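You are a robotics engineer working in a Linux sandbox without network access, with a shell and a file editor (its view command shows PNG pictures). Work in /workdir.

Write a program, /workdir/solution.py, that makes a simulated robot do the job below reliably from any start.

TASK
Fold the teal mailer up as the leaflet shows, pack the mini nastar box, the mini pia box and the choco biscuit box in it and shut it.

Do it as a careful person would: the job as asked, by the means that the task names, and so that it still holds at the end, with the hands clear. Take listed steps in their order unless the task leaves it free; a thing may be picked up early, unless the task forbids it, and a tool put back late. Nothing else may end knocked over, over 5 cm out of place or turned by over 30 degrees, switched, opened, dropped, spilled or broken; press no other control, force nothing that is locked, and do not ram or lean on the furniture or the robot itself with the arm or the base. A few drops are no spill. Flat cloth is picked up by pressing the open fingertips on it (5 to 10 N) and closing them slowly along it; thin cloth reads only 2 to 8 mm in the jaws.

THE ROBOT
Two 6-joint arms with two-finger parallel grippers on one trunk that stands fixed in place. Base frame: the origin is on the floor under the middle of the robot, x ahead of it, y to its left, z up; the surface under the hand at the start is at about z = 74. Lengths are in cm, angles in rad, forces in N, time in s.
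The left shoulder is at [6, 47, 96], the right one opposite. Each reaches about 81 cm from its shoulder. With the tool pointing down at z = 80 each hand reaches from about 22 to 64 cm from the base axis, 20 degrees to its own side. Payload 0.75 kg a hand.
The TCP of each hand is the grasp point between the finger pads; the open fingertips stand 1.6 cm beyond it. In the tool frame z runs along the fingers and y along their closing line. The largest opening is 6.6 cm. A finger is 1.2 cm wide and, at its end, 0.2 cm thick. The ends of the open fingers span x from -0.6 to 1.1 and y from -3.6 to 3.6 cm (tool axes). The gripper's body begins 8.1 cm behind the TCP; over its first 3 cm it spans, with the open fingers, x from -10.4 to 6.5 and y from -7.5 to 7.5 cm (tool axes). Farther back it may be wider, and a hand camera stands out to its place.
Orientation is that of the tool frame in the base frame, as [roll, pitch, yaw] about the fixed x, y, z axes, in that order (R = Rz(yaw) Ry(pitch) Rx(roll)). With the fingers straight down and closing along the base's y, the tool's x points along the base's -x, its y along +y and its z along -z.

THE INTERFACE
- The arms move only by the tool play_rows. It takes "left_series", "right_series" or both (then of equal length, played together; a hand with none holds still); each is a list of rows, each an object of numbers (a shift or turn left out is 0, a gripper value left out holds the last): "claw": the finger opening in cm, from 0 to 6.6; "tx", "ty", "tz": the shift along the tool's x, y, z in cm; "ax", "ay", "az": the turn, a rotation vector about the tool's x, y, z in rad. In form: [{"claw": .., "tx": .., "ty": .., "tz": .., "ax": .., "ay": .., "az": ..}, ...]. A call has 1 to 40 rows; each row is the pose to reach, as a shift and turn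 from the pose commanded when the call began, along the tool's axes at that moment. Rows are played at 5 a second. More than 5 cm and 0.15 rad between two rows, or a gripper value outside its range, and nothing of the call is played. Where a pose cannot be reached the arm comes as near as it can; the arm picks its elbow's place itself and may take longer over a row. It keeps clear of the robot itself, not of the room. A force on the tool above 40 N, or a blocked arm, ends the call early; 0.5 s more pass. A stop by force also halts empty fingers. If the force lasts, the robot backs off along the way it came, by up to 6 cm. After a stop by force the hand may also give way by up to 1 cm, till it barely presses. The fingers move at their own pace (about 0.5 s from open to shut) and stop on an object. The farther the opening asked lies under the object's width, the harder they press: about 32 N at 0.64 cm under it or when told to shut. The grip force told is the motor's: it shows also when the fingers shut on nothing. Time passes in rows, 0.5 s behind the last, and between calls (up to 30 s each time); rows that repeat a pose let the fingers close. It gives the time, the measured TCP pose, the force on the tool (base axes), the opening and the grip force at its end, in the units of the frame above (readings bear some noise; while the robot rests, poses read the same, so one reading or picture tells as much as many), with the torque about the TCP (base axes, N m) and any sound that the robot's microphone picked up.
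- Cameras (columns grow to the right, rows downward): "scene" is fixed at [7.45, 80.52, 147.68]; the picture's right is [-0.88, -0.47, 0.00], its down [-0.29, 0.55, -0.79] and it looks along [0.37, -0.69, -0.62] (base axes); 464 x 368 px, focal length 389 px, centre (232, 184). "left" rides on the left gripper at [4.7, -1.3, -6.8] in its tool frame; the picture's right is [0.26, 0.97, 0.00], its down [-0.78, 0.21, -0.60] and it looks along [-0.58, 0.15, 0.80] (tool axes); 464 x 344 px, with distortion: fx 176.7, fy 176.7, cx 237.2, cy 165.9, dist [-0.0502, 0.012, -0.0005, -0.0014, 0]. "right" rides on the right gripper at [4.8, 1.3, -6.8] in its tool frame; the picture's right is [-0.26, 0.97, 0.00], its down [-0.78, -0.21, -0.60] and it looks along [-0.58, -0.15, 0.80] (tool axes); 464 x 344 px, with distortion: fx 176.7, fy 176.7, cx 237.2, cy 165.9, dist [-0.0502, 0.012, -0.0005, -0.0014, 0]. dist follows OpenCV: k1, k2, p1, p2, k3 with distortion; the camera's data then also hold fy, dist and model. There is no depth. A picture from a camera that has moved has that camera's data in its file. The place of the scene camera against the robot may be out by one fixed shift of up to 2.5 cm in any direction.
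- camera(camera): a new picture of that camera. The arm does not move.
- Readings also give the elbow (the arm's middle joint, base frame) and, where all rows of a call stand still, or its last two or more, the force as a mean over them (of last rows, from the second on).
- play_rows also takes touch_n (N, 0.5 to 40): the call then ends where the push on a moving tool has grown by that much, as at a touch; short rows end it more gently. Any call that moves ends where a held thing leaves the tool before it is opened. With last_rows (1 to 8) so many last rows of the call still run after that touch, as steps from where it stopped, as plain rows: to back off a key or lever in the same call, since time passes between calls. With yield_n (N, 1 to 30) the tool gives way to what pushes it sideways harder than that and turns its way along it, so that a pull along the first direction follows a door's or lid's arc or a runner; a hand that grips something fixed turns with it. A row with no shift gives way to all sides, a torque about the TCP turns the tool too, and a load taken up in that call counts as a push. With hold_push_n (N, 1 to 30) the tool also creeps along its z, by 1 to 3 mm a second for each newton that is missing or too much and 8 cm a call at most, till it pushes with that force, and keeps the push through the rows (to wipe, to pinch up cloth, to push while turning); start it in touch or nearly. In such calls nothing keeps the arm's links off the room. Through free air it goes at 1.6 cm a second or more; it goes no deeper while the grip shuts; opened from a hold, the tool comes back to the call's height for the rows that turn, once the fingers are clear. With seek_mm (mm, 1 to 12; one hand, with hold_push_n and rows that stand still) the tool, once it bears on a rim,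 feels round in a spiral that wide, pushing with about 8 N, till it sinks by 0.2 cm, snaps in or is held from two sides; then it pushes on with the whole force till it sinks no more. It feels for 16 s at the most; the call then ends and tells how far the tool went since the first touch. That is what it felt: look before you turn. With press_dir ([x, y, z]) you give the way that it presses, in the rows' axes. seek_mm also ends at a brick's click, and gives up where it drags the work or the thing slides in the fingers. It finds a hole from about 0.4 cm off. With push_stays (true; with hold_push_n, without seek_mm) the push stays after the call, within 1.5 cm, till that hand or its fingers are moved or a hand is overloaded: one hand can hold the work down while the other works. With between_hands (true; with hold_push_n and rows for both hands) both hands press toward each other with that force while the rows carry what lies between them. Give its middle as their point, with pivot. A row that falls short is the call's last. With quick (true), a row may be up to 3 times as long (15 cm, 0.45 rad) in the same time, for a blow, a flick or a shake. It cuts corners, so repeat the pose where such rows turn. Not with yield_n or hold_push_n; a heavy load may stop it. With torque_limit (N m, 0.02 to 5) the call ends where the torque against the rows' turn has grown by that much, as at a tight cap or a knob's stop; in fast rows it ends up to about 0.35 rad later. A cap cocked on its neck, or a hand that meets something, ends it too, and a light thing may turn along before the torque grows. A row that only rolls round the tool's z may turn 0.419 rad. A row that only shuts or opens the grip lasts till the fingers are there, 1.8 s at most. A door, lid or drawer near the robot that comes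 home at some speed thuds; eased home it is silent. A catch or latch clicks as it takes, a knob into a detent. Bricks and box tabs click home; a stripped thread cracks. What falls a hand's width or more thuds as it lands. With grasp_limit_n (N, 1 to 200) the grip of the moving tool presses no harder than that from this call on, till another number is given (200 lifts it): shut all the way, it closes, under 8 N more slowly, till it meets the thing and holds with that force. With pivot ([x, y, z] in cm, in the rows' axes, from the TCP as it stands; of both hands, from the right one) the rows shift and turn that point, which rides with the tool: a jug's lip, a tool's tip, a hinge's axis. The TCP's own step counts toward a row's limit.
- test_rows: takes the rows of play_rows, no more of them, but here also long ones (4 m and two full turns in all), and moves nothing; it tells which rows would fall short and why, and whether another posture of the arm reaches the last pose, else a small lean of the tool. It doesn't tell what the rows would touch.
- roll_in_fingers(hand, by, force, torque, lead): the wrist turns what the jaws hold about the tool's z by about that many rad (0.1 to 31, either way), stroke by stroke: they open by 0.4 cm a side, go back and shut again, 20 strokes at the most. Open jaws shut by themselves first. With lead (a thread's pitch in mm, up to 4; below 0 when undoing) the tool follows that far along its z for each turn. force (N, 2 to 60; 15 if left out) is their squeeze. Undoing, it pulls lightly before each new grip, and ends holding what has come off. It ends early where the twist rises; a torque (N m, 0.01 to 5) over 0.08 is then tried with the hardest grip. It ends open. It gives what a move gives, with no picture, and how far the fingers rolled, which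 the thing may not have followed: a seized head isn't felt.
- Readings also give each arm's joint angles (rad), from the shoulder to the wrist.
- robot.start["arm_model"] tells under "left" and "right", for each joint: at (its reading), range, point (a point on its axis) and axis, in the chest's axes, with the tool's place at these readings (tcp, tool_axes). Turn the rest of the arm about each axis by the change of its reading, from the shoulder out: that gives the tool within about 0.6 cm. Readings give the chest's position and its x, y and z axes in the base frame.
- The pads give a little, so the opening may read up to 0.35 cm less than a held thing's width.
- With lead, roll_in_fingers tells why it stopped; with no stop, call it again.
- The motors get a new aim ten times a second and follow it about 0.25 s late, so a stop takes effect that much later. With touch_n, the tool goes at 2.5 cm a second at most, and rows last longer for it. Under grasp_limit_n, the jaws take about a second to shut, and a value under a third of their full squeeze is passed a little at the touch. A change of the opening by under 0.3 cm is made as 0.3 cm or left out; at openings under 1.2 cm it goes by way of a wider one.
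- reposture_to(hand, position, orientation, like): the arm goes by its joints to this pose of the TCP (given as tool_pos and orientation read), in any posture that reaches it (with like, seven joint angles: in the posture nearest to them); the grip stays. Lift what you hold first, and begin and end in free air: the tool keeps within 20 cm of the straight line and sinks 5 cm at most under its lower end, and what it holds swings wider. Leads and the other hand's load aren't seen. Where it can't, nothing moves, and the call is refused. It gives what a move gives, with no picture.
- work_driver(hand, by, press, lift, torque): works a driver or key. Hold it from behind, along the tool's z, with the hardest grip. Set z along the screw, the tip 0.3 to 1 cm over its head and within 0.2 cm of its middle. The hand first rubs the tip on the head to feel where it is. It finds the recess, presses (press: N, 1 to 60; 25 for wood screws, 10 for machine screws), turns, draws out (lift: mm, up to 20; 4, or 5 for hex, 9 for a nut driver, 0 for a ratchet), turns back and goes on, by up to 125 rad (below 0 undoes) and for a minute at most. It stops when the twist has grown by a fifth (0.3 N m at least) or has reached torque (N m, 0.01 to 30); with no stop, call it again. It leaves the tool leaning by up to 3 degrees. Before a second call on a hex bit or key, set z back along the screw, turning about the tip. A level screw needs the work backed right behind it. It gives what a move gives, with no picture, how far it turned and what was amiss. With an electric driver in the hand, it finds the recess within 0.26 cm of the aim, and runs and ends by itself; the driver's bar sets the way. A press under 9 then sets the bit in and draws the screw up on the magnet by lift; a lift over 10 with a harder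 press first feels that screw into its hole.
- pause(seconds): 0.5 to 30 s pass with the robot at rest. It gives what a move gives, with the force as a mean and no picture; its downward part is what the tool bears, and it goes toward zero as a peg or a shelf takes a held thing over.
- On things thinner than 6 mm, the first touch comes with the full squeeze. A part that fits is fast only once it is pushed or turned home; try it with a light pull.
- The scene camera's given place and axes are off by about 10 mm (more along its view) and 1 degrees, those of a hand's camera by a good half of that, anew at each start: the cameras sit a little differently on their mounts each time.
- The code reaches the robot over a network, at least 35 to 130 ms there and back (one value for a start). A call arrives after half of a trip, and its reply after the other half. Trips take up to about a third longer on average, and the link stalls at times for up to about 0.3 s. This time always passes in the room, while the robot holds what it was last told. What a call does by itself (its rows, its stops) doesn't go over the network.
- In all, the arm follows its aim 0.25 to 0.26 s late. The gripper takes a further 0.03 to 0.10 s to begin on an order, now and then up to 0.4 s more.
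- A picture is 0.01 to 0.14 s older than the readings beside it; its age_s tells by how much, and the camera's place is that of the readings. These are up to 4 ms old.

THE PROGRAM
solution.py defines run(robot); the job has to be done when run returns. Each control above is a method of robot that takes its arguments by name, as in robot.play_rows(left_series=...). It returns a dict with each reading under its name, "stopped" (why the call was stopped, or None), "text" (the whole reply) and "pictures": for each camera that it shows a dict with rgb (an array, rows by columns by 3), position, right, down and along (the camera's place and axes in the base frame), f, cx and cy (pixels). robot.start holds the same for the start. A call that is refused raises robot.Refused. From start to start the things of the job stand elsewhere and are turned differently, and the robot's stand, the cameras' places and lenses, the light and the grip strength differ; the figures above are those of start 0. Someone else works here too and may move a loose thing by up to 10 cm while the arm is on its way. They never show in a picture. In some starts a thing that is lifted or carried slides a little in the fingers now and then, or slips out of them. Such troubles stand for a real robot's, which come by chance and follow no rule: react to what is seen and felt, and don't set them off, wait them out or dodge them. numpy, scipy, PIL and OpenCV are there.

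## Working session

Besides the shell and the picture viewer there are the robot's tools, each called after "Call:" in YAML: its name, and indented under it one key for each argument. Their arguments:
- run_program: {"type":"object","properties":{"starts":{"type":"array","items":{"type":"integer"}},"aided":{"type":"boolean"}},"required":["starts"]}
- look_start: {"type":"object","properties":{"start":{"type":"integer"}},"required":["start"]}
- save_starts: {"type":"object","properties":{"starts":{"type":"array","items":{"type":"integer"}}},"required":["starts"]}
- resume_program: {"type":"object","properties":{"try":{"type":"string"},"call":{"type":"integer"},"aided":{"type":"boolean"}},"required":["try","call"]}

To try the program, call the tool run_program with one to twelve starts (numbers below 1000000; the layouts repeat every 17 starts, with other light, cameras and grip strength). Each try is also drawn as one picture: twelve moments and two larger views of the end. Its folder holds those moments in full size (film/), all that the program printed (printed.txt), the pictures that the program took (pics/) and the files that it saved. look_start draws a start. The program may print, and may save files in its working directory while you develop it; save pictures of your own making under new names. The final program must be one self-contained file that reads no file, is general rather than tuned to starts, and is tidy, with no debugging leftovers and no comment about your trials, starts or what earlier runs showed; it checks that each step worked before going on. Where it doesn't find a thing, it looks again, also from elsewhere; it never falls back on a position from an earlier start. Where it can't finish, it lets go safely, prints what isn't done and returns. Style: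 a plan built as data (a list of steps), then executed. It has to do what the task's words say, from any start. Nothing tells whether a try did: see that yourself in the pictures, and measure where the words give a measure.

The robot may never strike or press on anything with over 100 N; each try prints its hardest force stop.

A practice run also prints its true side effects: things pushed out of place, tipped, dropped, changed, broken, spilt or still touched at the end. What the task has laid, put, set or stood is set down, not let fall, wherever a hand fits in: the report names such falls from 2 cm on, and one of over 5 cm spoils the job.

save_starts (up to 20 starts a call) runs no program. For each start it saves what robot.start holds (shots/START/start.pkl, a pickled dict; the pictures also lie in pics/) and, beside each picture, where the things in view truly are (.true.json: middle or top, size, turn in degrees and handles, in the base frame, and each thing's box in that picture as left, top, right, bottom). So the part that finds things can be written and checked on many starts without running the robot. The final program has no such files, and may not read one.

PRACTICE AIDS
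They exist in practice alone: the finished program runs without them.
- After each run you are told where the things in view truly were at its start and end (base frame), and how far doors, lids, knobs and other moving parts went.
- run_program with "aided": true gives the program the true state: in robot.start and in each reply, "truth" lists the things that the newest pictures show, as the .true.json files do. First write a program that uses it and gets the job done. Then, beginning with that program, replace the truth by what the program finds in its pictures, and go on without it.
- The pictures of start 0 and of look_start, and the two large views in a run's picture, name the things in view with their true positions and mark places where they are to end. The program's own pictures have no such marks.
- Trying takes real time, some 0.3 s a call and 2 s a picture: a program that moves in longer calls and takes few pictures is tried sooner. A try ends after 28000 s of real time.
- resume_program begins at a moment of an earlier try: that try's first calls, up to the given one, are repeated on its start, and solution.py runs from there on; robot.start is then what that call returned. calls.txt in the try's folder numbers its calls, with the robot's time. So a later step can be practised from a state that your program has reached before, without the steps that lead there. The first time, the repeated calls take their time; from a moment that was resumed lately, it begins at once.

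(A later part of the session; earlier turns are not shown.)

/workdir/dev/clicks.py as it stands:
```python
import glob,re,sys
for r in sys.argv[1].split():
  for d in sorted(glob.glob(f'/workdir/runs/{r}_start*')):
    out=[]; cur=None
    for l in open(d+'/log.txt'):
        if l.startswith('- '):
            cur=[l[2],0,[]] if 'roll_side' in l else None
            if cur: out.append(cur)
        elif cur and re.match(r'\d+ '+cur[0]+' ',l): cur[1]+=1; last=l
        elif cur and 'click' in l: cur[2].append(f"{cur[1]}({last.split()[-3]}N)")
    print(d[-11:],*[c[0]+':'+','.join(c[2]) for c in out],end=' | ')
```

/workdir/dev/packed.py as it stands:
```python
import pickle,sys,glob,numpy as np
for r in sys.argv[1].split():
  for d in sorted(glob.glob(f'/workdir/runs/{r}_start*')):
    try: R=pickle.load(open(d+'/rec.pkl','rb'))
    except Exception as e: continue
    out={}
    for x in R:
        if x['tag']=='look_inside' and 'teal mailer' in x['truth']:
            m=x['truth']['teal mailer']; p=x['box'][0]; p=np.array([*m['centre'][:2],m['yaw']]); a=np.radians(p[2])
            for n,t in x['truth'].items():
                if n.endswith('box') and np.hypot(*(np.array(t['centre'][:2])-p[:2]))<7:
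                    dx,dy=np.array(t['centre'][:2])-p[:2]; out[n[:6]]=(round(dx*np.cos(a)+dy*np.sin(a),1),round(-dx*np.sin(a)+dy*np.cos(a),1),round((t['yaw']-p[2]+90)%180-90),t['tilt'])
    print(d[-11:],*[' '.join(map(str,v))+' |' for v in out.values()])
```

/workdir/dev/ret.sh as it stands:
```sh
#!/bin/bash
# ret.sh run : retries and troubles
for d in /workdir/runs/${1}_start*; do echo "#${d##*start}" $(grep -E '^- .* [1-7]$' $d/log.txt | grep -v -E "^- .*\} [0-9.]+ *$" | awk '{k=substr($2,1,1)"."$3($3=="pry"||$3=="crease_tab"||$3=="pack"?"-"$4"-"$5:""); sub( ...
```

```bash
cd /workdir && ls && wc -l src/* && cp -r src bak/src_070 && cat dev/build.sh && dev/ret.sh 070; python3 dev/clicks.py 070; python3 dev/packed.py 070
```

```text
bak
dev
geo.py
leaf.png
m.png
pics
r.png
rect.py
runs
shots
solution.py
src
start0
  102 src/bench.py
  322 src/core.py
  414 src/fold.py
  325 src/handle.py
  224 src/job.py
  107 src/model.py
   59 src/plan.py
  174 src/track.py
  193 src/vision.py
 1920 total
#!/bin/bash
# build.sh "<RESUME>" "<UNTIL>" "<more settings>"
cd /workdir
{ echo "import sys; sys.path.insert(0,'/workdir/dev'); import dev, types"; cat src/{core,model,vision,track,bench,fold,handle,plan,job}.py; echo "dev.RESUME=${1:-None}; dev.UNTIL=${2:-None}; ${3:-pass}"; echo "dev.M=types.SimpleNamespace(**globals())"; } > solution.py
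#56 N.drag:1 r.pry-right-inner:1 nofit:0 drags:2
#62 nofit:0 drags:2
#75 N.drag:2 N.pack-mini-pia:1 r.tip_lid:2 N.clear_away:1 nofit:0 drags:4
 RECOVER the mini nastar box has been moved
1176 r [0.0 -0.0 10.3] e 0.44 0.37 -0.37 F -6 5 2 w 3.2 STOP stopped in row 29 (right hand): the held thing left the tool; the commanded pose is now th
 RECOVER the load has slipped
#76 N.drag:3 nofit:0 drags:4
#77 N.drag:1 r.crease_tab-back-ear:1 nofit:0 drags:2
707 r [5.4 3.7 3.0] e 0.51 0.82 -0.15 F 5 -3 4 w 1.34 STOP stopped in row 3 (right hand): the held thing left the tool; the commanded pose is now the
#78 N.drag:1 nofit:0 drags:2
#80 r.press_lid:2 nofit:0 drags:1
#81 N.drag:2 r.tip_lid:2 r.pry-right-back:2 N.pack-choco-biscuit:1 nofit:1 drags:3
1242 r [0.0 0.0 10.3] e 21.72 -0.15 -4.81 F -1 -0 -1 w 2.29 STOP stopped in row 16 (right hand): the held thing left the tool; the commanded pose is now th
 RECOVER the load has slipped
 RECOVER the hands cannot slide the mailer
070_start56 l:8(8N) r:8(8N) | 070_start62 l:8(8N) r:8(8N) | 070_start75 l:8(9N) r:8(8N) | 070_start76 l:8(7N) r:8(7N) | 070_start77 l:8(8N) r:8(8N) | 070_start78 l:8(7N) r:8(6N) | 070_start80 l:8(8N) r:8(9N) | 070_start81 l:8(7N) r:8(7N) | 070_start56 0.4 0.1 1 0 | 0.6 0.1 0 0 | 0.0 0.0 0 0 |
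070_start62 -0.2 0.1 0 0 | 0.0 0.2 -2 0 | 0.1 0.1 -2 0 |
070_start75 0.3 0.2 2 0 | 2.6 1.0 1 0 | -0.1 0.3 -1 0 |
070_start76 0.1 -0.0 2 0 | 0.5 -0.0 0 0 | -0.4 0.2 -1 0 |
070_start77 -0.2 0.1 2 0 | 0.1 -0.0 0 0 | 0.2 0.1 0 0 |
070_start78 -0.3 0.3 1 0 | -0.0 0.2 0 0 | 0.3 0.1 0 0 |
070_start80 0.1 0.1 1 0 | 0.0 0.0 0 0 | -0.1 0.2 0 0 |
070_start81 -0.3 0.2 0 0 | -0.1 0.2 -2 0 | 0.2 0.3 -1 0 |
```

```bash
cd /workdir && cat src/core.py src/model.py
```

```text
import re
from collections import Counter, namedtuple
from itertools import islice, product

import numpy as np
import cv2
from scipy.linalg import block_diag
from scipy.ndimage import map_coordinates
from scipy.optimize import minimize
from scipy.spatial.distance import cdist
from scipy.spatial.transform import Rotation

HANDS = ('left', 'right')
SIDE = {'left': -1, 'right': 1}
OTHER = {'left': 'right', 'right': 'left'}
UP = np.array([0, 0, 1.0])
OPEN = 6.6
TIP = np.array([0.38, 0, 1.62])                      # middle of the fingertips, tool frame
JOINTS = [0, 1, 3, 4, 5, 6]
STIFFNESS = np.array([75, 250, 227, 78, 100, 10.4])  # N m / rad
LAG = np.array([4.5, 11, 8, 3, 3.5, 7]) * 1e-3       # rad by which friction holds a joint back
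STAND = np.array([17.6, 84.3])                       # the robot's base board reaches that far ahead and up
HULL = np.array([(x, s * y, z) for s in (-1, 1) for x, y, z in (  # outer corners of the open gripper, from its tips
    (-2.9, 6, -6), (2.4, 6, -6), (-2.2, 6.2, -9), (1.8, 6.2, -9), (0, 7.6, -9.9), (6.1, 2.4, -8.2), (-10.9, 2.1, -10.8))])


class Trouble(Exception):
    """A step did not work out."""


class Slipped(Trouble):
    """A hand has lost what it carried."""


class Cramped(Trouble):
    """A hand had no room in front of the robot's own body."""


def sind(a):
    return np.sin(np.radians(a))


def cosd(a):
    return np.cos(np.radians(a))


def unit(v):
    v = np.asarray(v, float)
    return v / np.linalg.norm(v)


def rot(v):
    return cv2.Rodrigues(np.asarray(v, float))[0]


def rotvec(R):
    return Rotation.from_matrix(R).as_rotvec()


def wrap(a, period=360):
    return (a + period / 2) % period - period / 2


def span(a, b, step):
    """Values from a (left out) to b in even steps."""
    return np.linspace(a, b, int(np.ceil(abs(b - a) / step)) + 1)[1:]


class Aim:
    """Where the middle of the fingertips is to be, how the tool lies, its opening and the force it exerts."""

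    def __init__(self, p, R, claw, push=(0, 0, 0)):
        self.p, self.R, self.claw, self.push = np.array(p, float), R, claw, np.array(push, float)

    def but(self, shift=0.0, back=0.0, claw=None, push=None):
        return Aim(self.p + shift - back * self.R[:, 2], self.R, self.claw if claw is None else claw,
                   self.push if push is None else push)

    def towards(self, other, f):
        return Aim(self.p + f * (other.p - self.p), self.R @ rot(f * rotvec(self.R.T @ other.R)),
                   self.claw + f * (other.claw - self.claw), self.push + f * (other.push - self.push))


class Arm:
    """Kinematics of one arm, with the offsets between its read and its true joint angles."""

    def __init__(self, model, chest):
        self.at = np.array(model['at'])[JOINTS]
        self.low, self.high = np.array(model['range'])[JOINTS].T + [[0.03], [-0.03]]
        self.points = np.array(model['point'])[JOINTS] + chest
        self.axes = [unit(model['axis'][j]) for j in JOINTS]
        self.tcp = np.array(model['tcp']) + chest
        self.tool = Rotation.from_matrix(np.array(model['tool_axes']).T).as_matrix()
        self.offsets = np.zeros(6)
        self.lag = np.zeros(6)
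        self.sag = np.zeros(6)
        self.q = self.q_aim = self.q_sent = self.aim = self.width = None

    def chain(self, q):
        R, t, axes, points = np.eye(3), np.zeros(3), [], []
        for axis, point, angle in zip(self.axes, self.points, q - self.at):
            axes.append(R @ axis)
            points.append(R @ point + t)
            turn = rot(axis * angle)
            t, R = t + R @ (point - turn @ point), R @ turn
        return R @ self.tcp + t, R @ self.tool, np.array(axes), np.array(points)

    def tip(self, q):
        p, R, axes, points = self.chain(q + self.offsets)
        return p + R @ TIP, R, axes, points

    def solve(self, aim, q):
        """Joint angles near q that reach the aim, or None."""
        for _ in range(60):
            p, R, axes, points = self.tip(q)
            error = np.r_[aim.p - p, 20 * rotvec(aim.R @ R.T)]
            if np.abs(error).max() < 0.004:
                return q
            J = np.vstack([np.cross(axes, p - points).T, 20 * axes.T])
            step = np.linalg.solve(J.T @ J + 0.05 * np.eye(6), J.T @ error)
            q = np.clip(q + step / max(1, np.abs(step).max() / 0.3), self.low, self.high)
        return None

    def posture(self, aim):
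        """Joint angles for the aim with the elbow up and the wrist bent down, or None."""
        x, y, _ = aim.p - 21.7 * aim.R[:, 2] - self.points[1]
        for roll in (0, -1.6, 1.6, -2.8, 2.8):
            q = self.solve(aim, np.array([np.arctan2(y, x) * self.axes[0][2], 0.4, 1.3, 0, 1.2, roll]))
            if q is not None and q[4] > 0.15 and q[2] > 0.3 and abs(q[3]) < 2.75:
                return q
        return None

    def track(self, aims, last, q, step=None):
        """Rows of (joint angles, aim) along straight lines from last through the aims, step cm or one aim a row."""
        rows = []
        for aim in aims:
            count = max(1, np.linalg.norm(aim.p - last.p) / step, np.linalg.norm(aim.push - last.push) / 3,
                        np.linalg.norm(rotvec(last.R.T @ aim.R)) / 0.11) if step else 1
            for f in span(0, 1, 1 / count + 1e-9):
                between = last.towards(aim, f)
                between.angles = getattr(aim, 'angles', None)  #DEV
                q = self.solve(between, q)
                if q is None:
                    raise Trouble(f'a hand cannot reach {between.p.round()}')
                rows.append((q, between))
            last = aim
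        return rows

    def can(self, first, *aims, margin=0.0):
        """Whether the hand gets through these aims with its elbow bent and clear of the robot."""
        q = self.posture(first)
        try:
            rows = q is not None and [(q, first)] + self.track(aims, first, q, 4)
        except Trouble:
            return False
        return rows and all(q[2] > 0.45 and (q + self.strain(q, aim.push) <= self.high).all() and self.is_clear(aim, margin)
                            for q, aim in rows)

    def is_clear(self, aim, margin):
        """Whether the gripper keeps off the base board and the shoulder."""
        hull = aim.p + HULL @ aim.R.T
        return not ((hull[:, ::2] < STAND + margin).all(axis=1) | (np.hypot(*(hull - self.points[0])[:, :2].T) < 11 + margin)).any()

    def strain(self, q, push):
        """The angles by which the soft joints give while the hand exerts the push."""
        p, _, axes, points = self.tip(q)
        return np.cross(axes, p - points) @ push / 100 / STIFFNESS

    def command(self, q, push):
        """Joint angles to send so that the soft joints come to q and exert the push."""
        self.lag = np.clip(self.lag + 3 * (q - self.q_aim), -LAG, LAG)
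        self.q_aim = q
        return q + self.lag + self.sag + self.strain(q, push)

    def parts(self, sent):
        """How many rows the way from the last command to this one takes."""
        (p1, R1), (p2, R2) = self.chain(self.q_sent)[:2], self.chain(sent)[:2]
        return int(max(np.linalg.norm(p2 - p1) / 4.4, np.linalg.norm(rotvec(R1.T @ R2)) / 0.135,
                       np.abs(sent - self.q_sent).max() / 0.25)) + 1

    def send(self, origin, sent, aim, parts):
        """The rows that lead on to the command sent, in a call that begins at the command origin."""
        (p0, R0), rows = self.chain(origin)[:2], []
        for k in range(1, parts + 1):
            p, R = self.chain(self.q_sent + (sent - self.q_sent) * k / parts)[:2]
            values = np.r_[R0.T @ (p - p0), rotvec(R0.T @ R), np.clip(aim.claw, 0, OPEN)]
            rows.append(dict(zip(('tx', 'ty', 'tz', 'ax', 'ay', 'az', 'claw'), map(float, values))))
        self.q_sent, self.aim = sent, aim
        return rows

    def calibrate(self, offsets):
        self.offsets = offsets
        self.aim = Aim(*self.tip(self.q_aim)[:2], self.aim.claw, self.aim.push)

    def settle(self):
        """Take the measured pose as the commanded one."""
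        self.q_aim = self.q_sent = self.q
        self.lag, self.sag = np.zeros(6), np.zeros(6)
        self.aim = Aim(*self.tip(self.q)[:2], self.aim.claw if self.aim else self.width)


class Rig:
    """Moves the two arms."""

    def __init__(self, robot):
        self.robot = robot
        self.loaded = False
        self.clicks = 0
        start = robot.start
        start = dev.start(robot)  #DEV
        self.arms = {h: Arm(start['arm_model'][h], start['chest position']) for h in HANDS}
        self.note(start)
        for arm in self.arms.values():
            arm.settle()

    def note(self, reply):
        self.reply = reply
        self.clicks += 'click' in reply.get('text', '')
        for hand, arm in self.arms.items():
            arm.q = np.array(reply[hand + '_joint angles'])[JOINTS]
            arm.width = reply[hand + '_gripper_width']

    def play(self, tracks, **options):
        """Play, for one hand or both, lists of (joint angles, aim)."""
        arms = [self.arms[hand] for hand in tracks]
        for hand in tracks: dev.check(self, hand, tracks[hand])  #DEV
        rows = list(zip(*[[(arm.command(q, aim.push), aim) for q, aim in track] for arm, track in zip(arms, tracks.values())]))
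        while rows:
            series, used, origins = {hand + '_series': [] for hand in tracks}, [], [arm.q_sent for arm in arms]
            for index, row in enumerate(rows):
                parts = max(arm.parts(sent) for arm, (sent, _) in zip(arms, row))
                if len(used) + parts > 40:
                    break
                used += [index + 1] * parts
                for arm, origin, (sent, aim), lines in zip(arms, origins, row, series.values()):
                    lines += arm.send(origin, sent, aim, parts)
            dev.before(self)  #DEV
            try:
                self.note(self.robot.play_rows(**series, **options))
                stop = self.reply['stopped']
            except self.robot.Refused as refusal:
                stop = str(refusal)
                dev.log('   REFUSED', stop)  #DEV
            for hand in tracks: dev.moved(self, hand)  #DEV
            if stop and 'held thing left' in stop and not self.loaded:
                for hand, arm in self.arms.items():
                    arm.q_sent = arm.q
                    if hand not in tracks:
                        self.play({hand: [(arm.q_aim, arm.aim)]})
                row = re.search(r'row (\d+)', stop)
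                rows = rows[used[min(int(row[1]), len(used)) - 1 if row else -1]:] or rows[-1:]
            elif stop or 'out of reach' in self.reply['text']:
                for arm in self.arms.values() if stop else arms:
                    arm.settle()
                if stop and 'held thing left' in stop:
                    raise Slipped('the load has slipped')
                if "robot's body" in self.reply['text']:
                    raise Cramped('a hand came too near the robot')
                raise Trouble('a hand was stopped' if stop else 'a hand fell short')
            else:
                rows = rows[used[-1]:]

    def go(self, hand, *aims, step=1.0, rest=1, **options):
        """Move the fingertips along straight lines through the aims, step cm a row."""
        arm = self.arms[hand]
        track = arm.track(aims, arm.aim, arm.q_aim, step)
        self.play({hand: track + track[-1:] * rest}, **options)

    def together(self, courses):
        """Move both hands in step, with one row for each of their aims."""
        self.play({hand: arm.track(courses[hand], arm.aim, arm.q_aim) for hand, arm in self.arms.items()})

    def swing(self, hand, aim):
        """Move through free air by the joints."""
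        arm = self.arms[hand]
        goal = arm.posture(aim)
        if goal is None:
            raise Trouble(f'the {hand} hand cannot reach {aim.p.round()}')
        rows = max(np.abs(goal - arm.q_aim).max() / 0.12, np.linalg.norm(aim.p - arm.aim.p) / 3.5, 1)
        self.play({hand: [(arm.q_aim + f * (goal - arm.q_aim), aim) for f in span(0, 1, 1 / rows)]})
        self.learn(hand)

    def learn(self, hand):
        """At rest in free air: note how far the joints hang off their command."""
        arm = self.arms[hand]
        arm.sag += 0.6 * (arm.q_aim - arm.q)

    def trim(self, hand, tolerance=0.15):
        """Shift the command until the soft arm has truly come to its aim."""
        arm = self.arms[hand]
        goal = arm.aim.p
        for _ in range(3):
            error = goal - arm.tip(arm.q)[0]
            if not tolerance < np.linalg.norm(error) < 2.5:
                break
            self.go(hand, arm.aim.but(np.clip(0.8 * error, -1, 1)))

    def dwell(self, hand):
        """Keep a fold at its aim for some seconds, while its crease gives."""
        arm = self.arms[hand]
        goal = arm.aim.p
        for _ in range(3):
            self.wait(0.8)
            self.go(hand, arm.aim.but(np.clip(0.7 * (goal - arm.tip(arm.q)[0]), -0.7, 0.7)))
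        self.wait(2.5)
        dev.log('   dwell', dev.JOB.box.R.T @ (arm.tip(arm.q)[0] - goal))  #DEV

    def lower(self, hand, height, force):
        """Lower the fingertips in small steps to the height, unless that takes more than the force. Returns the way left."""
        arm, held_up = self.arms[hand], False
        while True:
            left = arm.tip(arm.q)[0][2] - height
            if held_up or left < 0.12 or arm.aim.p[2] < height - 0.8:
                return left
            self.go(hand, arm.aim.but(-min(left, 0.25) * UP))
            held_up = self.reply.get(hand + '_mean force', self.reply[hand + '_force'])[2] > force

    def grip(self, hand, claw, limit=200, rest=3):
        self.go(hand, self.arms[hand].aim.but(claw=claw), rest=rest, grasp_limit_n=limit)

    def wait(self, seconds):
        self.note(self.robot.pause(seconds=seconds))


# The mailer. Its frame: u along the long side, v toward the lid, w up; fold angles in degrees.
TABLE = 74.0
CARD = 0.3
WALL_V, WALL_H, EAR_U, SIDE_U, LID_V, WING_U, FLAP_V = 4.9, 7.3, 8.48, 8.83, 12.19, 7.68, 21.66
TOP_U, INNER_U, END_U, WING_TIP = 16.12, 16.8, 23.92, (14.0, 17.6)


def mirrored(half):
    return half + [(-u, v) for u, v in half[::-1]]


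def panel_table():
    """name: (parent, point on the hinge, hinge axis, outline in the flat blank)"""
    table = {
        'base': (None, None, None, mirrored([(SIDE_U, -4.9), (SIDE_U, 4.9)])),
        'front': ('base', (0, -WALL_V), (-1, 0, 0), mirrored([(8.45, -4.9), (8.45, -12.2)])),
        'back': ('base', (0, WALL_V), (1, 0, 0), mirrored([(8.45, 4.9), (8.45, LID_V)])),
        'lid': ('back', (0, LID_V), (1, 0, 0), mirrored([(7.7, LID_V), (7.7, FLAP_V)])),
        'flap': ('lid', (0, FLAP_V), (1, 0, 0),
                 mirrored([(7.2, FLAP_V), (7.2, 26.3), (6.95, 27.3), (6.2, 28.08), (5.2, 28.35)])),
    }
    ear = [(8.45, 5.2), (12.5, 5.2), (12.86, 5.6), (12.86, 10.45), (10.3, 11.9), (8.45, 12.0)]
    wing = [(7.7, 12.45), (9.3, 12.8), (10.7, 13.5), (12.3, 14.7), (14.0, 16.5), (14.0, 18.7), (7.7, 21.03)]
    for hand, s in SIDE.items():
        for name, parent, u, outline in (
                ('front ear', 'front', EAR_U, [(u, -v) for u, v in ear]),
                ('back ear', 'back', EAR_U, ear),
                ('wing', 'lid', WING_U, wing),
                ('outer', 'base', SIDE_U, [(SIDE_U, -5), (TOP_U, -5), (TOP_U, 5), (SIDE_U, 5)]),
                ('top', hand + ' outer', TOP_U, [(TOP_U, -4.62), (INNER_U, -4.62), (INNER_U, 4.62), (TOP_U, 4.62)]),
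                ('inner', hand + ' top', INNER_U, [(INNER_U, -4.62), (END_U, -4.33), (END_U, 4.33), (INNER_U, 4.62)])):
            table[f'{hand} {name}'] = (parent, (s * u, 0), (0, -s, 0), [(s * a, b) for a, b in outline])
    return table


PANELS = panel_table()


def limits(name):
    """The angles between which the table and the other panels keep a panel."""
    return {'lid': (-180, 91.5), 'outer': (-2, 91), 'top': (-4, 180), 'inner': (-4, 180)}.get(name.split()[-1], (-180, 180))


def panel_pose(name, angles):
    """Rotation and shift that take a panel from the flat blank to its folded place."""
    parent, point, axis, _ = PANELS[name]
    if parent is None:
        return np.eye(3), np.zeros(3)
    R, t = panel_pose(parent, angles)
    turn, point = rot(np.radians(angles.get(name, 0)) * np.array(axis)), np.array([*point, CARD / 2])
    return R @ turn, t + R @ (point - turn @ point)


def folded(name, point, angles):
    R, t = panel_pose(name, angles)
    return np.asarray(point, float) @ R.T + t


def heading(azimuth, elevation):
    return np.array([cosd(elevation) * cosd(azimuth), cosd(elevation) * sind(azimuth), sind(elevation)])


class Mailer:
    """What is known of the mailer: its place and its fold angles."""

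    def __init__(self, x, y, yaw, z=TABLE):
        self.pose = np.array([x, y, yaw], float)
        self.z = z
        self.angles = {name: 0.0 for name in PANELS if name != 'base'}

    @property
    def R(self):
        return rot(UP * np.radians(self.pose[2]))

    def world(self, point):
        return np.asarray(point, float) @ self.R.T + [*self.pose[:2], self.z]

    def local(self, point):
        return (np.asarray(point, float) - [*self.pose[:2], self.z]) @ self.R

    def aim(self, tip, wrist, across, claw, lens, push=(0, 0, 0), centred=False):
        """An aim given in the mailer's frame.

        One fingertip (or with centred, the middle of both) is at tip, the wrist lies in the direction wrist,
        the other finger in the direction across, and the hand's camera is on the side lens."""
        z = -unit(wrist)
        y = unit(np.asarray(across, float) - z * (z @ across))
        middle = np.asarray(tip, float) + (0 if centred else claw / 2 * y)
        y = y * np.sign(np.cross(y, z) @ lens)
        return Aim(self.world(middle), self.R @ np.column_stack([np.cross(y, z), y, z]), claw, self.R @ push)

    def side_aim(self, hand, tip, azimuth, elevation, roll, claw, push=(0, 0, 0), centred=False):
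        """An aim for a hand that comes from its own end of the mailer.

        The wrist lies at the elevation, swung toward the lid by the azimuth. Without roll the other finger is
        above the one at tip and the camera faces the front; roll turns the other finger toward the lid."""
        flip = np.array([SIDE[hand], 1, 1])
        above, beside = heading(azimuth + 180, 90 - elevation), heading(azimuth + 90, 0)
        return self.aim(tip, flip * heading(azimuth, elevation), flip * (above * cosd(roll) + beside * sind(roll)),
                        claw, flip * (above * sind(roll) - beside * cosd(roll)), push, centred)


def lookup(table, key):
    """Interpolate in a table of key: values."""
    return [np.interp(key, list(table), column) for column in zip(*table.values())]
```

```bash
cd /workdir && cat src/vision.py src/track.py src/bench.py
```

```text
# Seeing. The outline of the folded panels is laid over a picture and drawn to the edges of the teal card in it.
NAMES = list(PANELS)
HINGED = NAMES[1:]
STEP, LINE, SHADE = range(3)     # teal against something else; a thin brown cut edge; one teal against another
CELL = 0.5
MAP_X, MAP_Y = np.meshgrid(np.arange(8, 84, CELL), np.arange(-68, 68, CELL), indexing='ij')


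def outline_samples(step=0.45):
    """Points along the outline of every panel: panel, place in the blank, outward normal, whether the edge is cut."""
    rows = []
    for index, (name, (parent, _, _, outline)) in enumerate(PANELS.items()):
        corners = np.array(outline, float)
        joined = [np.float32(o) for n, (p, _, _, o) in PANELS.items() if p == name or n == parent]
        for a, b in zip(corners, np.roll(corners, -1, axis=0)):
            length, along = np.linalg.norm(b - a), unit(b - a)
            normal = np.array([along[1], -along[0]])
            normal *= np.sign(normal @ (a - corners.mean(axis=0)))
            for t in np.linspace(0.25, length - 0.25, max(1, int(length / step))):
                point = a + t * along
                cut = all(cv2.pointPolygonTest(o, tuple(point + 0.15 * normal), False) < 0 for o in joined)
                notch = name == 'front' or name.endswith('inner')
                if not (cut and notch and min(abs(point)) < 1.3):
                    rows.append([index, *point, CARD / 2, *normal, 0, cut])
    rows = np.array(rows)
    return rows[:, 0].astype(int), rows[:, 1:4], rows[:, 4:7], rows[:, 7] > 0


def half_planes(outline):
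    corners = np.array(outline, float)
    along = np.roll(corners, -1, axis=0) - corners
    normals = np.c_[along[:, 1], -along[:, 0]] / np.linalg.norm(along, axis=1)[:, None]
    normals *= np.sign(((corners - corners.mean(axis=0)) * normals).sum(axis=1))[:, None]
    return normals, (normals * corners).sum(axis=1)


EDGE_PANEL, EDGE_POINT, EDGE_NORMAL, EDGE_CUT = outline_samples()
BOUNDS = [half_planes(outline) for _, _, _, outline in PANELS.values()]


def lineage(name):
    return [name] + lineage(PANELS[name][0]) if PANELS[name][0] else []


MOVED_BY = np.array([[hinge in lineage(name) for hinge in HINGED] for name in NAMES])


class Shape:
    """The panels of the mailer in the base frame."""

    def __init__(self, box):
        poses = [panel_pose(name, box.angles) for name in NAMES]
        self.R = np.array([box.R @ R for R, _ in poses])
        self.t = box.world([t for _, t in poses])
        self.axes = np.array([R @ PANELS[name][2] for name, R in zip(HINGED, self.R[1:])])
        self.pivots = np.array([R @ [*PANELS[name][1], CARD / 2] for name, R in zip(HINGED, self.R[1:])]) + self.t[1:]

    def first_hit(self, origin, rays, margin=0.0):
        """For each ray, the multiple of its length at which it meets a panel, and which one that is."""
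        hits = np.full((len(NAMES), len(rays)), np.inf)
        for hit, R, t, (normals, limits) in zip(hits, self.R, self.t, BOUNDS):
            start, way = (origin - t) @ R, rays @ R
            depth = (CARD / 2 - start[2]) / np.where(np.abs(way[:, 2]) < 1e-9, 1e-9, way[:, 2])
            inside = ((start[:2] + depth[:, None] * way[:, :2]) @ normals.T < limits + margin).all(axis=1)
            hit[inside & (depth > 0)] = depth[inside & (depth > 0)]
        return hits.min(axis=0), hits.argmin(axis=0)


class View:
    """A picture, and where its camera is believed to have been."""

    def __init__(self, picture, hand=None, arm=None):
        self.f = np.array([picture['f'], picture.get('fy', picture['f'])])
        self.centre = np.array([picture['cx'], picture['cy']])
        self.dist = np.array(picture.get('dist', np.zeros(5)), float)
        self.p = np.array(picture['position'], float)
        self.R = Rotation.from_matrix(np.column_stack([picture[k] for k in ('right', 'down', 'along')])).as_matrix()
        self.hand, self.q = hand, arm and arm.q
        p, R = arm.chain(arm.q)[:2] if arm else (np.zeros(3), np.eye(3))
        self.mount = R.T @ (self.p - p), R.T @ self.R
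        self.rgb = cv2.GaussianBlur(np.float32(picture['rgb']), (0, 0), 0.6)
        red, green, blue = self.rgb.transpose(2, 0, 1)
        self.teal = (green - red) / (green + red + 16)
        self.size = np.array(red.shape[::-1])
        self.dark = self.rgb.max(axis=2) < 80
        self.card = np.float32(np.where(self.teal > 0.2, 1, np.where(self.dark, 0, -1)))

    def project(self, points):
        local = (points - self.p) @ self.R
        x, y = np.moveaxis(local[..., :2] / np.maximum(local[..., 2:], 0.01), -1, 0)
        k1, k2, p1, p2, k3 = self.dist
        r = np.minimum(x * x + y * y, 6)
        gain = 1 + k1 * r + k2 * r ** 2 + k3 * r ** 3
        x, y = x * gain + 2 * p1 * x * y + p2 * (r + 2 * x * x), y * gain + p1 * (r + 2 * y * y) + 2 * p2 * x * y
        return np.stack([x, y], axis=-1) * self.f + self.centre

    def rays(self, pixels):
        matrix = np.array([[self.f[0], 0, self.centre[0]], [0, self.f[1], self.centre[1]], [0, 0, 1]])
        flat = cv2.undistortPoints(np.array(pixels, float).reshape(-1, 1, 2), matrix, self.dist)[:, 0]
        return np.c_[flat, np.ones(len(flat))] @ self.R.T

    def within(self, pixels, margin=4):
        return ((pixels > margin) & (pixels < self.size - 1 - margin)).all(axis=-1)

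    def sample(self, image, pixels):
        return map_coordinates(image, [pixels[..., 1], pixels[..., 0]], order=1, mode='nearest')

    def top_down(self, image, z):
        """The image laid on the map of the table, at the height z; zero where the picture does not reach."""
        points = np.dstack([MAP_X, MAP_Y, np.full(MAP_X.shape, z)])
        pixels = np.float32(self.project(points))
        seen = self.within(pixels, 1) & ((points - self.p) @ self.R[:, 2] > 3)
        return cv2.remap(np.float32(image), pixels[..., 0], pixels[..., 1], cv2.INTER_LINEAR) * seen

    def expected_edges(self, shape):
        """Where the panels end: samples, points, pixels, normals and kinds of edge."""
        R = shape.R[EDGE_PANEL]
        points = np.einsum('nij,nj->ni', R, EDGE_POINT) + shape.t[EDGE_PANEL]
        out, sight = np.einsum('nij,nj->ni', R, EDGE_NORMAL), self.p - points
        face = R[:, :, 2] * np.sign((R[:, :, 2] * sight).sum(axis=1))[:, None] * CARD / 2
        pixels = self.project(points + face)
        along = self.project(points + face + 0.05 * np.cross(R[:, :, 2], out)) - pixels
        normals = np.c_[along[:, 1], -along[:, 0]] / (np.linalg.norm(along, axis=1)[:, None] + 1e-9)
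        normals *= np.sign(((self.project(points + face + 0.05 * out) - pixels) * normals).sum(axis=1))[:, None]
        band = ((self.project(points - face) - pixels) * normals).sum(axis=1)
        depth, panel = shape.first_hit(self.p, -sight - 0.1 * out)
        seen = (panel == EDGE_PANEL) | ((1 - depth) * np.linalg.norm(sight, axis=1) < 0.2)
        seen &= self.within(pixels) & (-sight @ self.R[:, 2] > 4) & (np.linalg.norm(along, axis=1) > 0.06)
        index = np.flatnonzero(seen)
        if not len(index):
            return index, points[index], pixels[index], normals[index], index
        beyond = pixels[index] + normals[index] * (np.maximum(band[index], 0)[:, None] + 2.5)
        backed = np.isfinite(shape.first_hit(self.p, self.rays(beyond), 0.1)[0])
        wide = np.isfinite(shape.first_hit(self.p, self.rays(pixels[index] - 2.5 * normals[index]), 0.1)[0])
        brown = EDGE_CUT[index] & (band[index] > 0.7)
        kinds = np.where(~backed | brown & (band[index] >= 3), STEP, np.where(brown, LINE, SHADE))[wide]
        index = index[wide]
        lift = np.where(kinds == LINE, 0, np.where(EDGE_CUT[index] | (band[index] < 0), 1, -0.7))
        points = points[index] + lift[:, None] * face[index]
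        return index, points, self.project(points), normals[index], kinds

    def find_edges(self, pixels, normals, kinds, reach):
        """How far along its normal each expected edge truly lies, in pixels; NaN where none is found."""
        steps = np.arange(-np.ceil(reach.max()) - 3, np.ceil(reach.max()) + 3.1, 0.5)
        lines = pixels[:, None] + normals[:, None] * steps[:, None]
        teal, red, green = (self.sample(image, lines) for image in (self.teal, self.rgb[..., 0], self.rgb[..., 1]))
        warm = red - green

        def at(values, shift):
            return values[:, 6 + shift:values.shape[1] - 6 + shift]

        solid = (at(red, 5) > 70) | (at(warm, 4) > 0.12 * at(red, 4) + 2)
        step = (at(warm, 1) - at(warm, -1)) * ((at(teal, -5) > 0.18) & (at(teal, 4) < 0.1) & solid)
        ridge = np.minimum(at(red, 0) - at(red, -5), at(red, 0) - at(red, 5)) * (np.minimum(at(teal, -5), at(teal, 5)) > 0.15)
        ridge = (ridge > 6) * (at(red, 0) - (at(red, -3) + at(red, 3)) / 2)
        shade = 100 * np.abs(at(green, 2) - at(green, -2)) / (at(green, 2) + at(green, -2) + 30) - 1.5
        score = np.choose(kinds[:, None], [step, ridge, shade * (np.minimum(at(teal, -3), at(teal, 3)) > 0.18)])
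        distance = np.abs(steps[6:-6]) / reach[:, None]
        best = (np.minimum(score, 12 + 0.2 * score) * (1.6 - distance) * (distance <= 1)).argmax(axis=1)
        rows, best = np.arange(len(best)), np.clip(best, 2, score.shape[1] - 3)
        best += np.argmax([score[rows, best + k] for k in (-1, 0, 1)], axis=0) - 1
        before, peak, after = (score[rows, best + k] for k in (-1, 0, 1))
        offsets = steps[6:-6][best] + np.clip(0.25 * (before - after) / np.minimum(before - 2 * peak + after, -1e-6), -0.3, 0.3)
        return np.where((peak > 3) & self.within(pixels + normals * offsets[:, None]), offsets, np.nan)

    def gradients(self, points, normals):
        """Pixels that each point moves along its normal for a shift of 1 cm along x, y and z."""
        pixels = self.project(points)
        return np.stack([((self.project(points + 0.01 * e) - pixels) * normals).sum(axis=1) for e in np.eye(3)], axis=1) * 100


def stencil(outlines, yaw, radius):
    """The outlines, turned by yaw, drawn round the middle of a square of map cells."""
    half = int(radius / CELL)
    image = np.zeros((2 * half + 1, 2 * half + 1), np.float32)
    for outline in outlines:
        cells = np.array(outline) @ rot(UP * np.radians(yaw))[:2, :2].T / CELL + half
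        cv2.fillConvexPoly(image, np.int32(16 * cells[:, ::-1]), 1, shift=4)
    return image


def best_place(evidence, outlines, yaws, radius):
    """Where on the map the outlines cover the most evidence: that amount in square cm, x, y and yaw."""
    found = []
    for yaw in yaws:
        score = cv2.filter2D(evidence, -1, stencil(outlines, yaw, radius), borderType=cv2.BORDER_CONSTANT)
        found.append((score.max() * CELL ** 2, MAP_X.flat[score.argmax()], MAP_Y.flat[score.argmax()], yaw))
    return max(found)


BLANK = [outline for _, _, _, outline in PANELS.values()]


class Belief:
    """A Kalman filter over the mailer's place and folds, the arms' joint offsets and the cameras' mounts."""

    POSE, HEIGHT, FOLDS, SCENE, SIZE = slice(0, 3), 3, slice(4, 20), slice(44, 50), 50
    JOINT = {'left': slice(20, 26), 'right': slice(32, 38)}
    MOUNT = {'left': slice(26, 32), 'right': slice(38, 44)}
    WOBBLE = np.array([0.08] * 3 + [0.0045] * 3)

    def __init__(self, arms, box):
        self.arms, self.box = arms, box
        self.errors = np.zeros(self.SIZE - 20)
        arm = np.r_[np.radians([0.8, 0.8, 0.8, 2.5, 3, 4]), [0.7] * 3, [0.012] * 3]
        self.P = np.diag(np.r_[2.5, 2.5, 4, 0.7, [0.2] * 16, arm, arm, [1.5] * 3, [0.02] * 3] ** 2)

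    @property
    def state(self):
        return np.r_[self.box.pose, self.box.z, [self.box.angles[name] for name in HINGED], self.errors]

    def adopt(self, x):
        self.box.pose, self.box.z, self.errors = x[self.POSE].copy(), x[self.HEIGHT], x[20:self.SIZE].copy()
        self.box.angles.update((name, np.clip(angle, *limits(name))) for name, angle in zip(HINGED, x[self.FOLDS]))

    def commit(self, x, P):
        self.adopt(x)
        self.P = P
        for hand, arm in self.arms.items():
            arm.calibrate(x[self.JOINT[hand]])

    def doubt(self, shift, turn):
        """The mailer may have been moved by about that much."""
        self.P[self.POSE, self.POSE] += np.diag([shift, shift, turn]) ** 2

    def loosen(self, name, degrees):
        """All that is known of a fold is its present value, give or take that much."""
        index = 4 + HINGED.index(name)
        self.P[index, :] = self.P[:, index] = 0
        self.P[index, index] = degrees ** 2

    def touch(self, hand, height):
        """The fingertips, pointing down, rest on something of this height."""
        p, _, axes, points = self.arms[hand].tip(self.arms[hand].q)
        J = np.zeros(self.SIZE)
        J[self.JOINT[hand]], J[self.HEIGHT] = np.cross(axes, p - points)[:, 2], -1
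        error = self.box.z + height - p[2]
        dev.log('   touch error', hand, round(error, 2))  #DEV
        if abs(error) < 0.6:
            gain = self.P @ J / (J @ self.P @ J + 0.05 ** 2)
            self.commit(self.state + gain * error, self.P - np.outer(gain, J @ self.P))

    def place(self, view, x=None):
        """Put the view's camera where the state has it. Returns (index, axis, point) for all that turns or shifts it."""
        x = np.r_[self.state, np.zeros(6)] if x is None else x
        if view.hand is None:
            block, p, R, turns = self.SCENE, np.zeros(3), np.eye(3), []
            pivot = view.mount[0]
        else:
            block = self.MOUNT[view.hand]
            p, R, axes, points = self.arms[view.hand].chain(view.q + x[self.JOINT[view.hand]])
            turns, pivot = list(zip(range(self.SIZE)[self.JOINT[view.hand]], axes, points)), p - 10 * R[:, 2]
        wobble = rot(x[-3:])
        view.p = pivot + x[-6:-3] + wobble @ (p + R @ (view.mount[0] + x[block][:3]) - pivot)
        view.R = wobble @ R @ rot(x[block][3:]) @ view.mount[1]
        for k in range(3):
            turns += [(block.start + k, R[:, k], None), (block.start + 3 + k, R[:, k], view.p),
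                      (self.SIZE + k, np.eye(3)[k], None), (self.SIZE + 3 + k, np.eye(3)[k], pivot)]
        return turns

    def slopes(self, view, turns, shape, index, points, normals):
        """How the expected edges move in the picture with each part of the state."""
        G = view.gradients(points, normals)
        J = np.zeros((len(points), self.SIZE + 6))
        J[:, [0, 1, 3]] = G
        J[:, 2] = np.radians(np.cross(points - self.box.world([0, 0, 0]), G)[:, 2])
        J[:, self.FOLDS] = np.radians((np.cross(points[:, None] - shape.pivots, G[:, None]) * shape.axes).sum(axis=2))
        J[:, self.FOLDS] *= MOVED_BY[EDGE_PANEL[index]]
        for column, axis, point in turns:
            J[:, column] = -(G if point is None else np.cross(points - point, G)) @ axis
        return J

    def fit(self, view, ignore=()):
        """Draw the state to the edges in the view. Returns it, its covariance and the share of edges that were found."""
        before = self.state
        prior, information = np.r_[before, np.zeros(6)], np.linalg.inv(block_diag(self.P, np.diag(self.WOBBLE ** 2)))
        x, spread, P, share = prior.copy(), np.linalg.inv(information), None, 0.0
        for stage in range(8):
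            self.adopt(x)
            turns, shape = self.place(view, x), Shape(self.box)
            edges = view.expected_edges(shape)
            used = ~MOVED_BY[EDGE_PANEL[edges[0]]][:, [HINGED.index(name) for name in ignore]].any(axis=1)
            index, points, pixels, normals, kinds = (part[used & (edges[4] != SHADE)] for part in edges)
            if len(index) < 10:
                break
            J = self.slopes(view, turns, shape, index, points, normals)
            reach = np.clip(np.minimum(2.5 * np.sqrt((J @ spread * J).sum(axis=1)), 36) * 0.6 ** stage, 2, None)
            offsets = view.find_edges(pixels, normals, kinds, reach)
            found = np.isfinite(offsets)
            J, offsets, scale = J[found], offsets[found], reach[found] / 4
            step = np.zeros(len(x))
            for attempt in range(4):
                weight = 1 / (scale ** 2 + (offsets - J @ step) ** 2 * (0.1 if attempt == 0 else 1)) / max(1, len(J) / 25)
                H = information + J.T @ (J * weight[:, None])
                step = np.linalg.solve(H, J.T @ (weight * offsets) + information @ (prior - x))
            x += step
            if reach.max() <= 2 and stage > 1:
                clear = view.sample(np.float32(view.dark), pixels + 4 * normals) < 0.5
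                P, share = np.linalg.inv(H)[:-6, :-6], (np.abs(offsets - J @ step) < 1).sum() / max(clear.sum(), 30)
                self.debug = dict(n=len(index), clear=clear.sum(), found=found.sum(), rms=np.median(np.abs(offsets - J @ step)) if len(J) else 9, wobble=x[-6:], chi=(x - prior) @ information @ (x - prior))  #DEV
                break
        self.adopt(before)
        return x, P, share

    def absorb(self, view, ignore=(), least=0.4):
        """Learn from the view if enough of the mailer's edges are found in it."""
        self.debug = {}  #DEV
        x, P, share = self.fit(view, ignore)
        self.debug['share'] = share  #DEV
        if share >= least:
            self.commit(x, P)
        self.place(view)
        return share >= least

    def search(self, view, ignore):
        """Look for the mailer in a wide circle round its last place."""
        self.place(view)
        shape, outlines, box = Shape(self.box), [], self.box
        for R, t, outline in zip(shape.R, shape.t, BLANK):
            corners = np.array(outline) @ R[:, :2].T + t
            drop = np.minimum((view.p[2] - box.z) / np.maximum(view.p[2] - corners[:, 2:], 0.1), 3)
            outlines.append(box.local(view.p + (corners - view.p) * drop)[:, :2])
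        near = np.hypot(MAP_X - box.pose[0], MAP_Y - box.pose[1]) < 45
        area, *pose = best_place(view.top_down(view.card, box.z) * near, outlines, box.pose[2] + np.arange(-120, 121, 4), 45)
        before, P = box.pose, self.P.copy()
        box.pose = np.array(pose)
        self.doubt(2, 5)
        if area > 60 and self.absorb(view, ignore, 0.55):
            return True
        box.pose, self.P = before, P
        return False

    def agreement(self, view):
        """How well the mailer, as it is believed to be, explains the view."""
        shape = Shape(self.box)
        index, _, pixels, normals, kinds = view.expected_edges(shape)
        score = 0.0
        if len(index):
            offsets = view.find_edges(pixels, normals, kinds, np.full(len(index), 3))
            found, clear = np.isfinite(offsets), view.sample(np.float32(view.dark), pixels + 4 * normals) < 0.5
            spots = pixels[found] + normals[found] * offsets[found, None]
            crowd = np.maximum(0, 1 - cdist(spots, spots) / 5).sum(axis=1)
            gain, loss = np.array([(1.5, 0.4), (1.5, 0.4), (1.0, 0.1)])[kinds].T
            score = gain[found] @ ((1 - offsets[found] ** 2 / 15) / crowd) - loss @ (~found & clear)
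        mask = np.zeros(view.card.shape, np.uint8)
        for R, t, outline in zip(shape.R, shape.t, BLANK):
            cv2.fillConvexPoly(mask, np.int32(16 * view.project(np.array(outline) @ R[:, :2].T + t).clip(-2e3, 2e3)), 1, shift=4)
        return score + view.card[mask > 0].sum() * (np.linalg.norm(view.p - self.box.world([0, 0, 5])) / view.f[0]) ** 2

    def scan(self, view, names, guesses):
        """Find the angles of these folds, starting from the expected ones and from each of the other guesses."""
        expected, results = dict(self.box.angles), []

        def rate(angles):
            self.box.angles.update(angles)
            return self.agreement(view) - sum(min(abs(angles[n] - expected[n]) / 4, 5) for n in names)

        for guess in [{}, *guesses][:1 if len(names) == 1 else None]:
            angles = {**expected, **{name: guess[name] for name in names if name in guess}}
            for name in names:
                known = [other[name] for other in (expected, *guesses) if name in other]
                values = np.arange(*np.clip([max(known) + 21, min(known) - 22], *limits(name)), -3.5)
                angles = max(({**angles, name: a} for a in values), key=rate)
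            results.append(angles)
        self.box.angles.update(max(results, key=rate))


# The table and the goods. Colours are told by their hue against that of the table.
NASTAR, PIA, CHOCO = 'mini nastar box', 'mini pia box', 'choco biscuit box'
GOODS = {NASTAR: (11.0, 5.0), PIA: (10.5, 5.2), CHOCO: (10.0, 4.8)}
GOOD_HEIGHT = 1.6


def rectangle(length, width):
    return np.array([(-1, -1), (1, -1), (1, 1), (-1, 1)]) * [length / 2, width / 2]


def footprint(outlines, poses):
    """The cells of the map that the outlines cover at any of the poses."""
    cells = np.zeros(MAP_X.shape, np.uint8)
    for x, y, yaw in poses:
        R = rot(UP * np.radians(yaw))[:2, :2]
        for outline in outlines:
            corners = (np.array(outline) @ R.T + [x - MAP_X[0, 0], y - MAP_Y[0, 0]]) / CELL
            cv2.fillConvexPoly(cells, np.int32(16 * corners[:, ::-1]), 1, shift=4)
    return cells > 0


def grown(cells, margin):
    return cv2.distanceTransform(np.uint8(~cells), cv2.DIST_L2, 3) * CELL <= margin


def hues(view):
    return np.log((view.rgb[..., [0, 2]] + 8) / (view.rgb[..., 1:2] + 8))


class Bench:
    """Finds the goods and the free part of the table."""

    def __init__(self, views, box):
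        self.box = box
        samples = {view.hand: [] for view in views}
        for view in views:
            _, _, pixels, normals, kinds = view.expected_edges(Shape(box))
            column, row = np.int32(np.clip((pixels + 5 * normals)[kinds == STEP], 0, view.size - 1)).T
            samples[view.hand] += list(hues(view)[row, column][view.rgb[row, column, 0] > 70])
        every = sum(samples.values(), [])
        self.table_hue = {hand: np.median(found if len(found) > 30 else every, axis=0) for hand, found in samples.items()}
        kinds = [self.sort(view) for view in views]
        bare = sum(v.top_down(k['table'] | k['card'], box.z) for v, k in zip(views, kinds))
        seen = sum(v.top_down(~k['robot'], box.z) for v, k in zip(views, kinds))
        self.places = {name: self.find(name, views) for name in GOODS}
        taken = (bare < 0.45 * seen) & (seen > 0.5) & ~grown(self.goods(), 2.5)
        taken = cv2.morphologyEx(np.uint8(taken), cv2.MORPH_OPEN, np.ones((3, 3)))
        self.fixtures = cv2.morphologyEx(taken, cv2.MORPH_CLOSE, np.ones((13, 13))) > 0
        self.unseen = seen < 0.5

    def goods(self, but=None):
        """The cells that the goods cover."""
        cells = np.zeros(MAP_X.shape, bool)
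        for name, place in self.places.items():
            if place is not None and name != but:
                cells |= footprint([rectangle(*GOODS[name])], [place])
        return cells

    def sort(self, view):
        """Masks of what the pixels show."""
        hue = hues(view)
        red, blue = (hue - self.table_hue[view.hand]).transpose(2, 0, 1)
        robot = (view.rgb.max(axis=2) < 85) & (np.abs(hue).max(axis=2) < 0.13) & (red < -0.02)
        table = np.hypot(np.where(red < 0, 0.6 * red, red), blue) < 0.05
        return {'robot': robot, 'table': table, 'card': view.teal > 0.12,
                NASTAR: (blue < -0.2) & (red < 0.15), PIA: (red > 0.1) & (blue > 0.15),
                CHOCO: (red > 0.02) & (red < 0.4) & (np.abs(blue) < 0.12) & ~table}

    def find(self, name, views, height=0.0, near=None, radius=15):
        """The place (x, y, yaw) of a good that lies at this height over the table, or None."""
        kinds, outline, z = [self.sort(view) for view in views], rectangle(*GOODS[name]), self.box.z + height
        foreign = [np.any([k[other] for other in ('table', 'card', NASTAR, PIA) if other != name], axis=0) for k in kinds]
        evidence = sum(v.top_down(k[name] - 0.5 * f, z + GOOD_HEIGHT) for v, k, f in zip(views, kinds, foreign))
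        evidence /= np.maximum(1, sum(v.top_down(~k['robot'], z + GOOD_HEIGHT) for v, k in zip(views, kinds)))
        evidence[MAP_X < STAND[0]] = 0
        if near is not None:
            evidence[np.hypot(MAP_X - near[0], MAP_Y - near[1]) > radius + 6] = 0
        area, *place = best_place(evidence, [outline], range(0, 180, 6), 7)
        corners = np.array([(u, v, w) for u, v in outline for w in (0, GOOD_HEIGHT)])
        middle = np.array([*place[:2], z])
        sights = [(v, np.where(f, -1, np.where(k[name], 1, 0.7 * ~k['robot'])), k[name]) for v, k, f in zip(views, kinds, foreign)
                  if v.within(v.project(middle)) and (middle - v.p) @ v.R[:, 2] > 8 and unit(v.p - middle)[2] > sind(24)]
        if area < 7 or not sights:
            return None

        def silhouette(view, pose):
            hull = cv2.convexHull(np.int32(16 * view.project(Mailer(*pose, z).world(corners)).clip(-2e3, 2e3)))
            return cv2.fillConvexPoly(np.zeros(view.card.shape, np.uint8), hull, 1, shift=4) > 0, cv2.contourArea(hull) / 256

        def misfit(pose):
            return -sum(weight[silhouette(view, pose)[0]].sum() for view, weight, _ in sights)

        simplex = np.array(place) + np.vstack([np.zeros(3), np.diag([0.7, 0.7, 6])])
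        place = minimize(misfit, place, method='Nelder-Mead', options={'initial_simplex': simplex, 'xatol': 0.05, 'fatol': 5}).x
        for view, weight, own in sights:
            mask, full = silhouette(view, place)
            self.fill = weight[mask].sum() / full  #DEV
            if weight[mask].sum() > 0.6 * full and own[mask].sum() > 0.22 * full:
                return place
        return None
```

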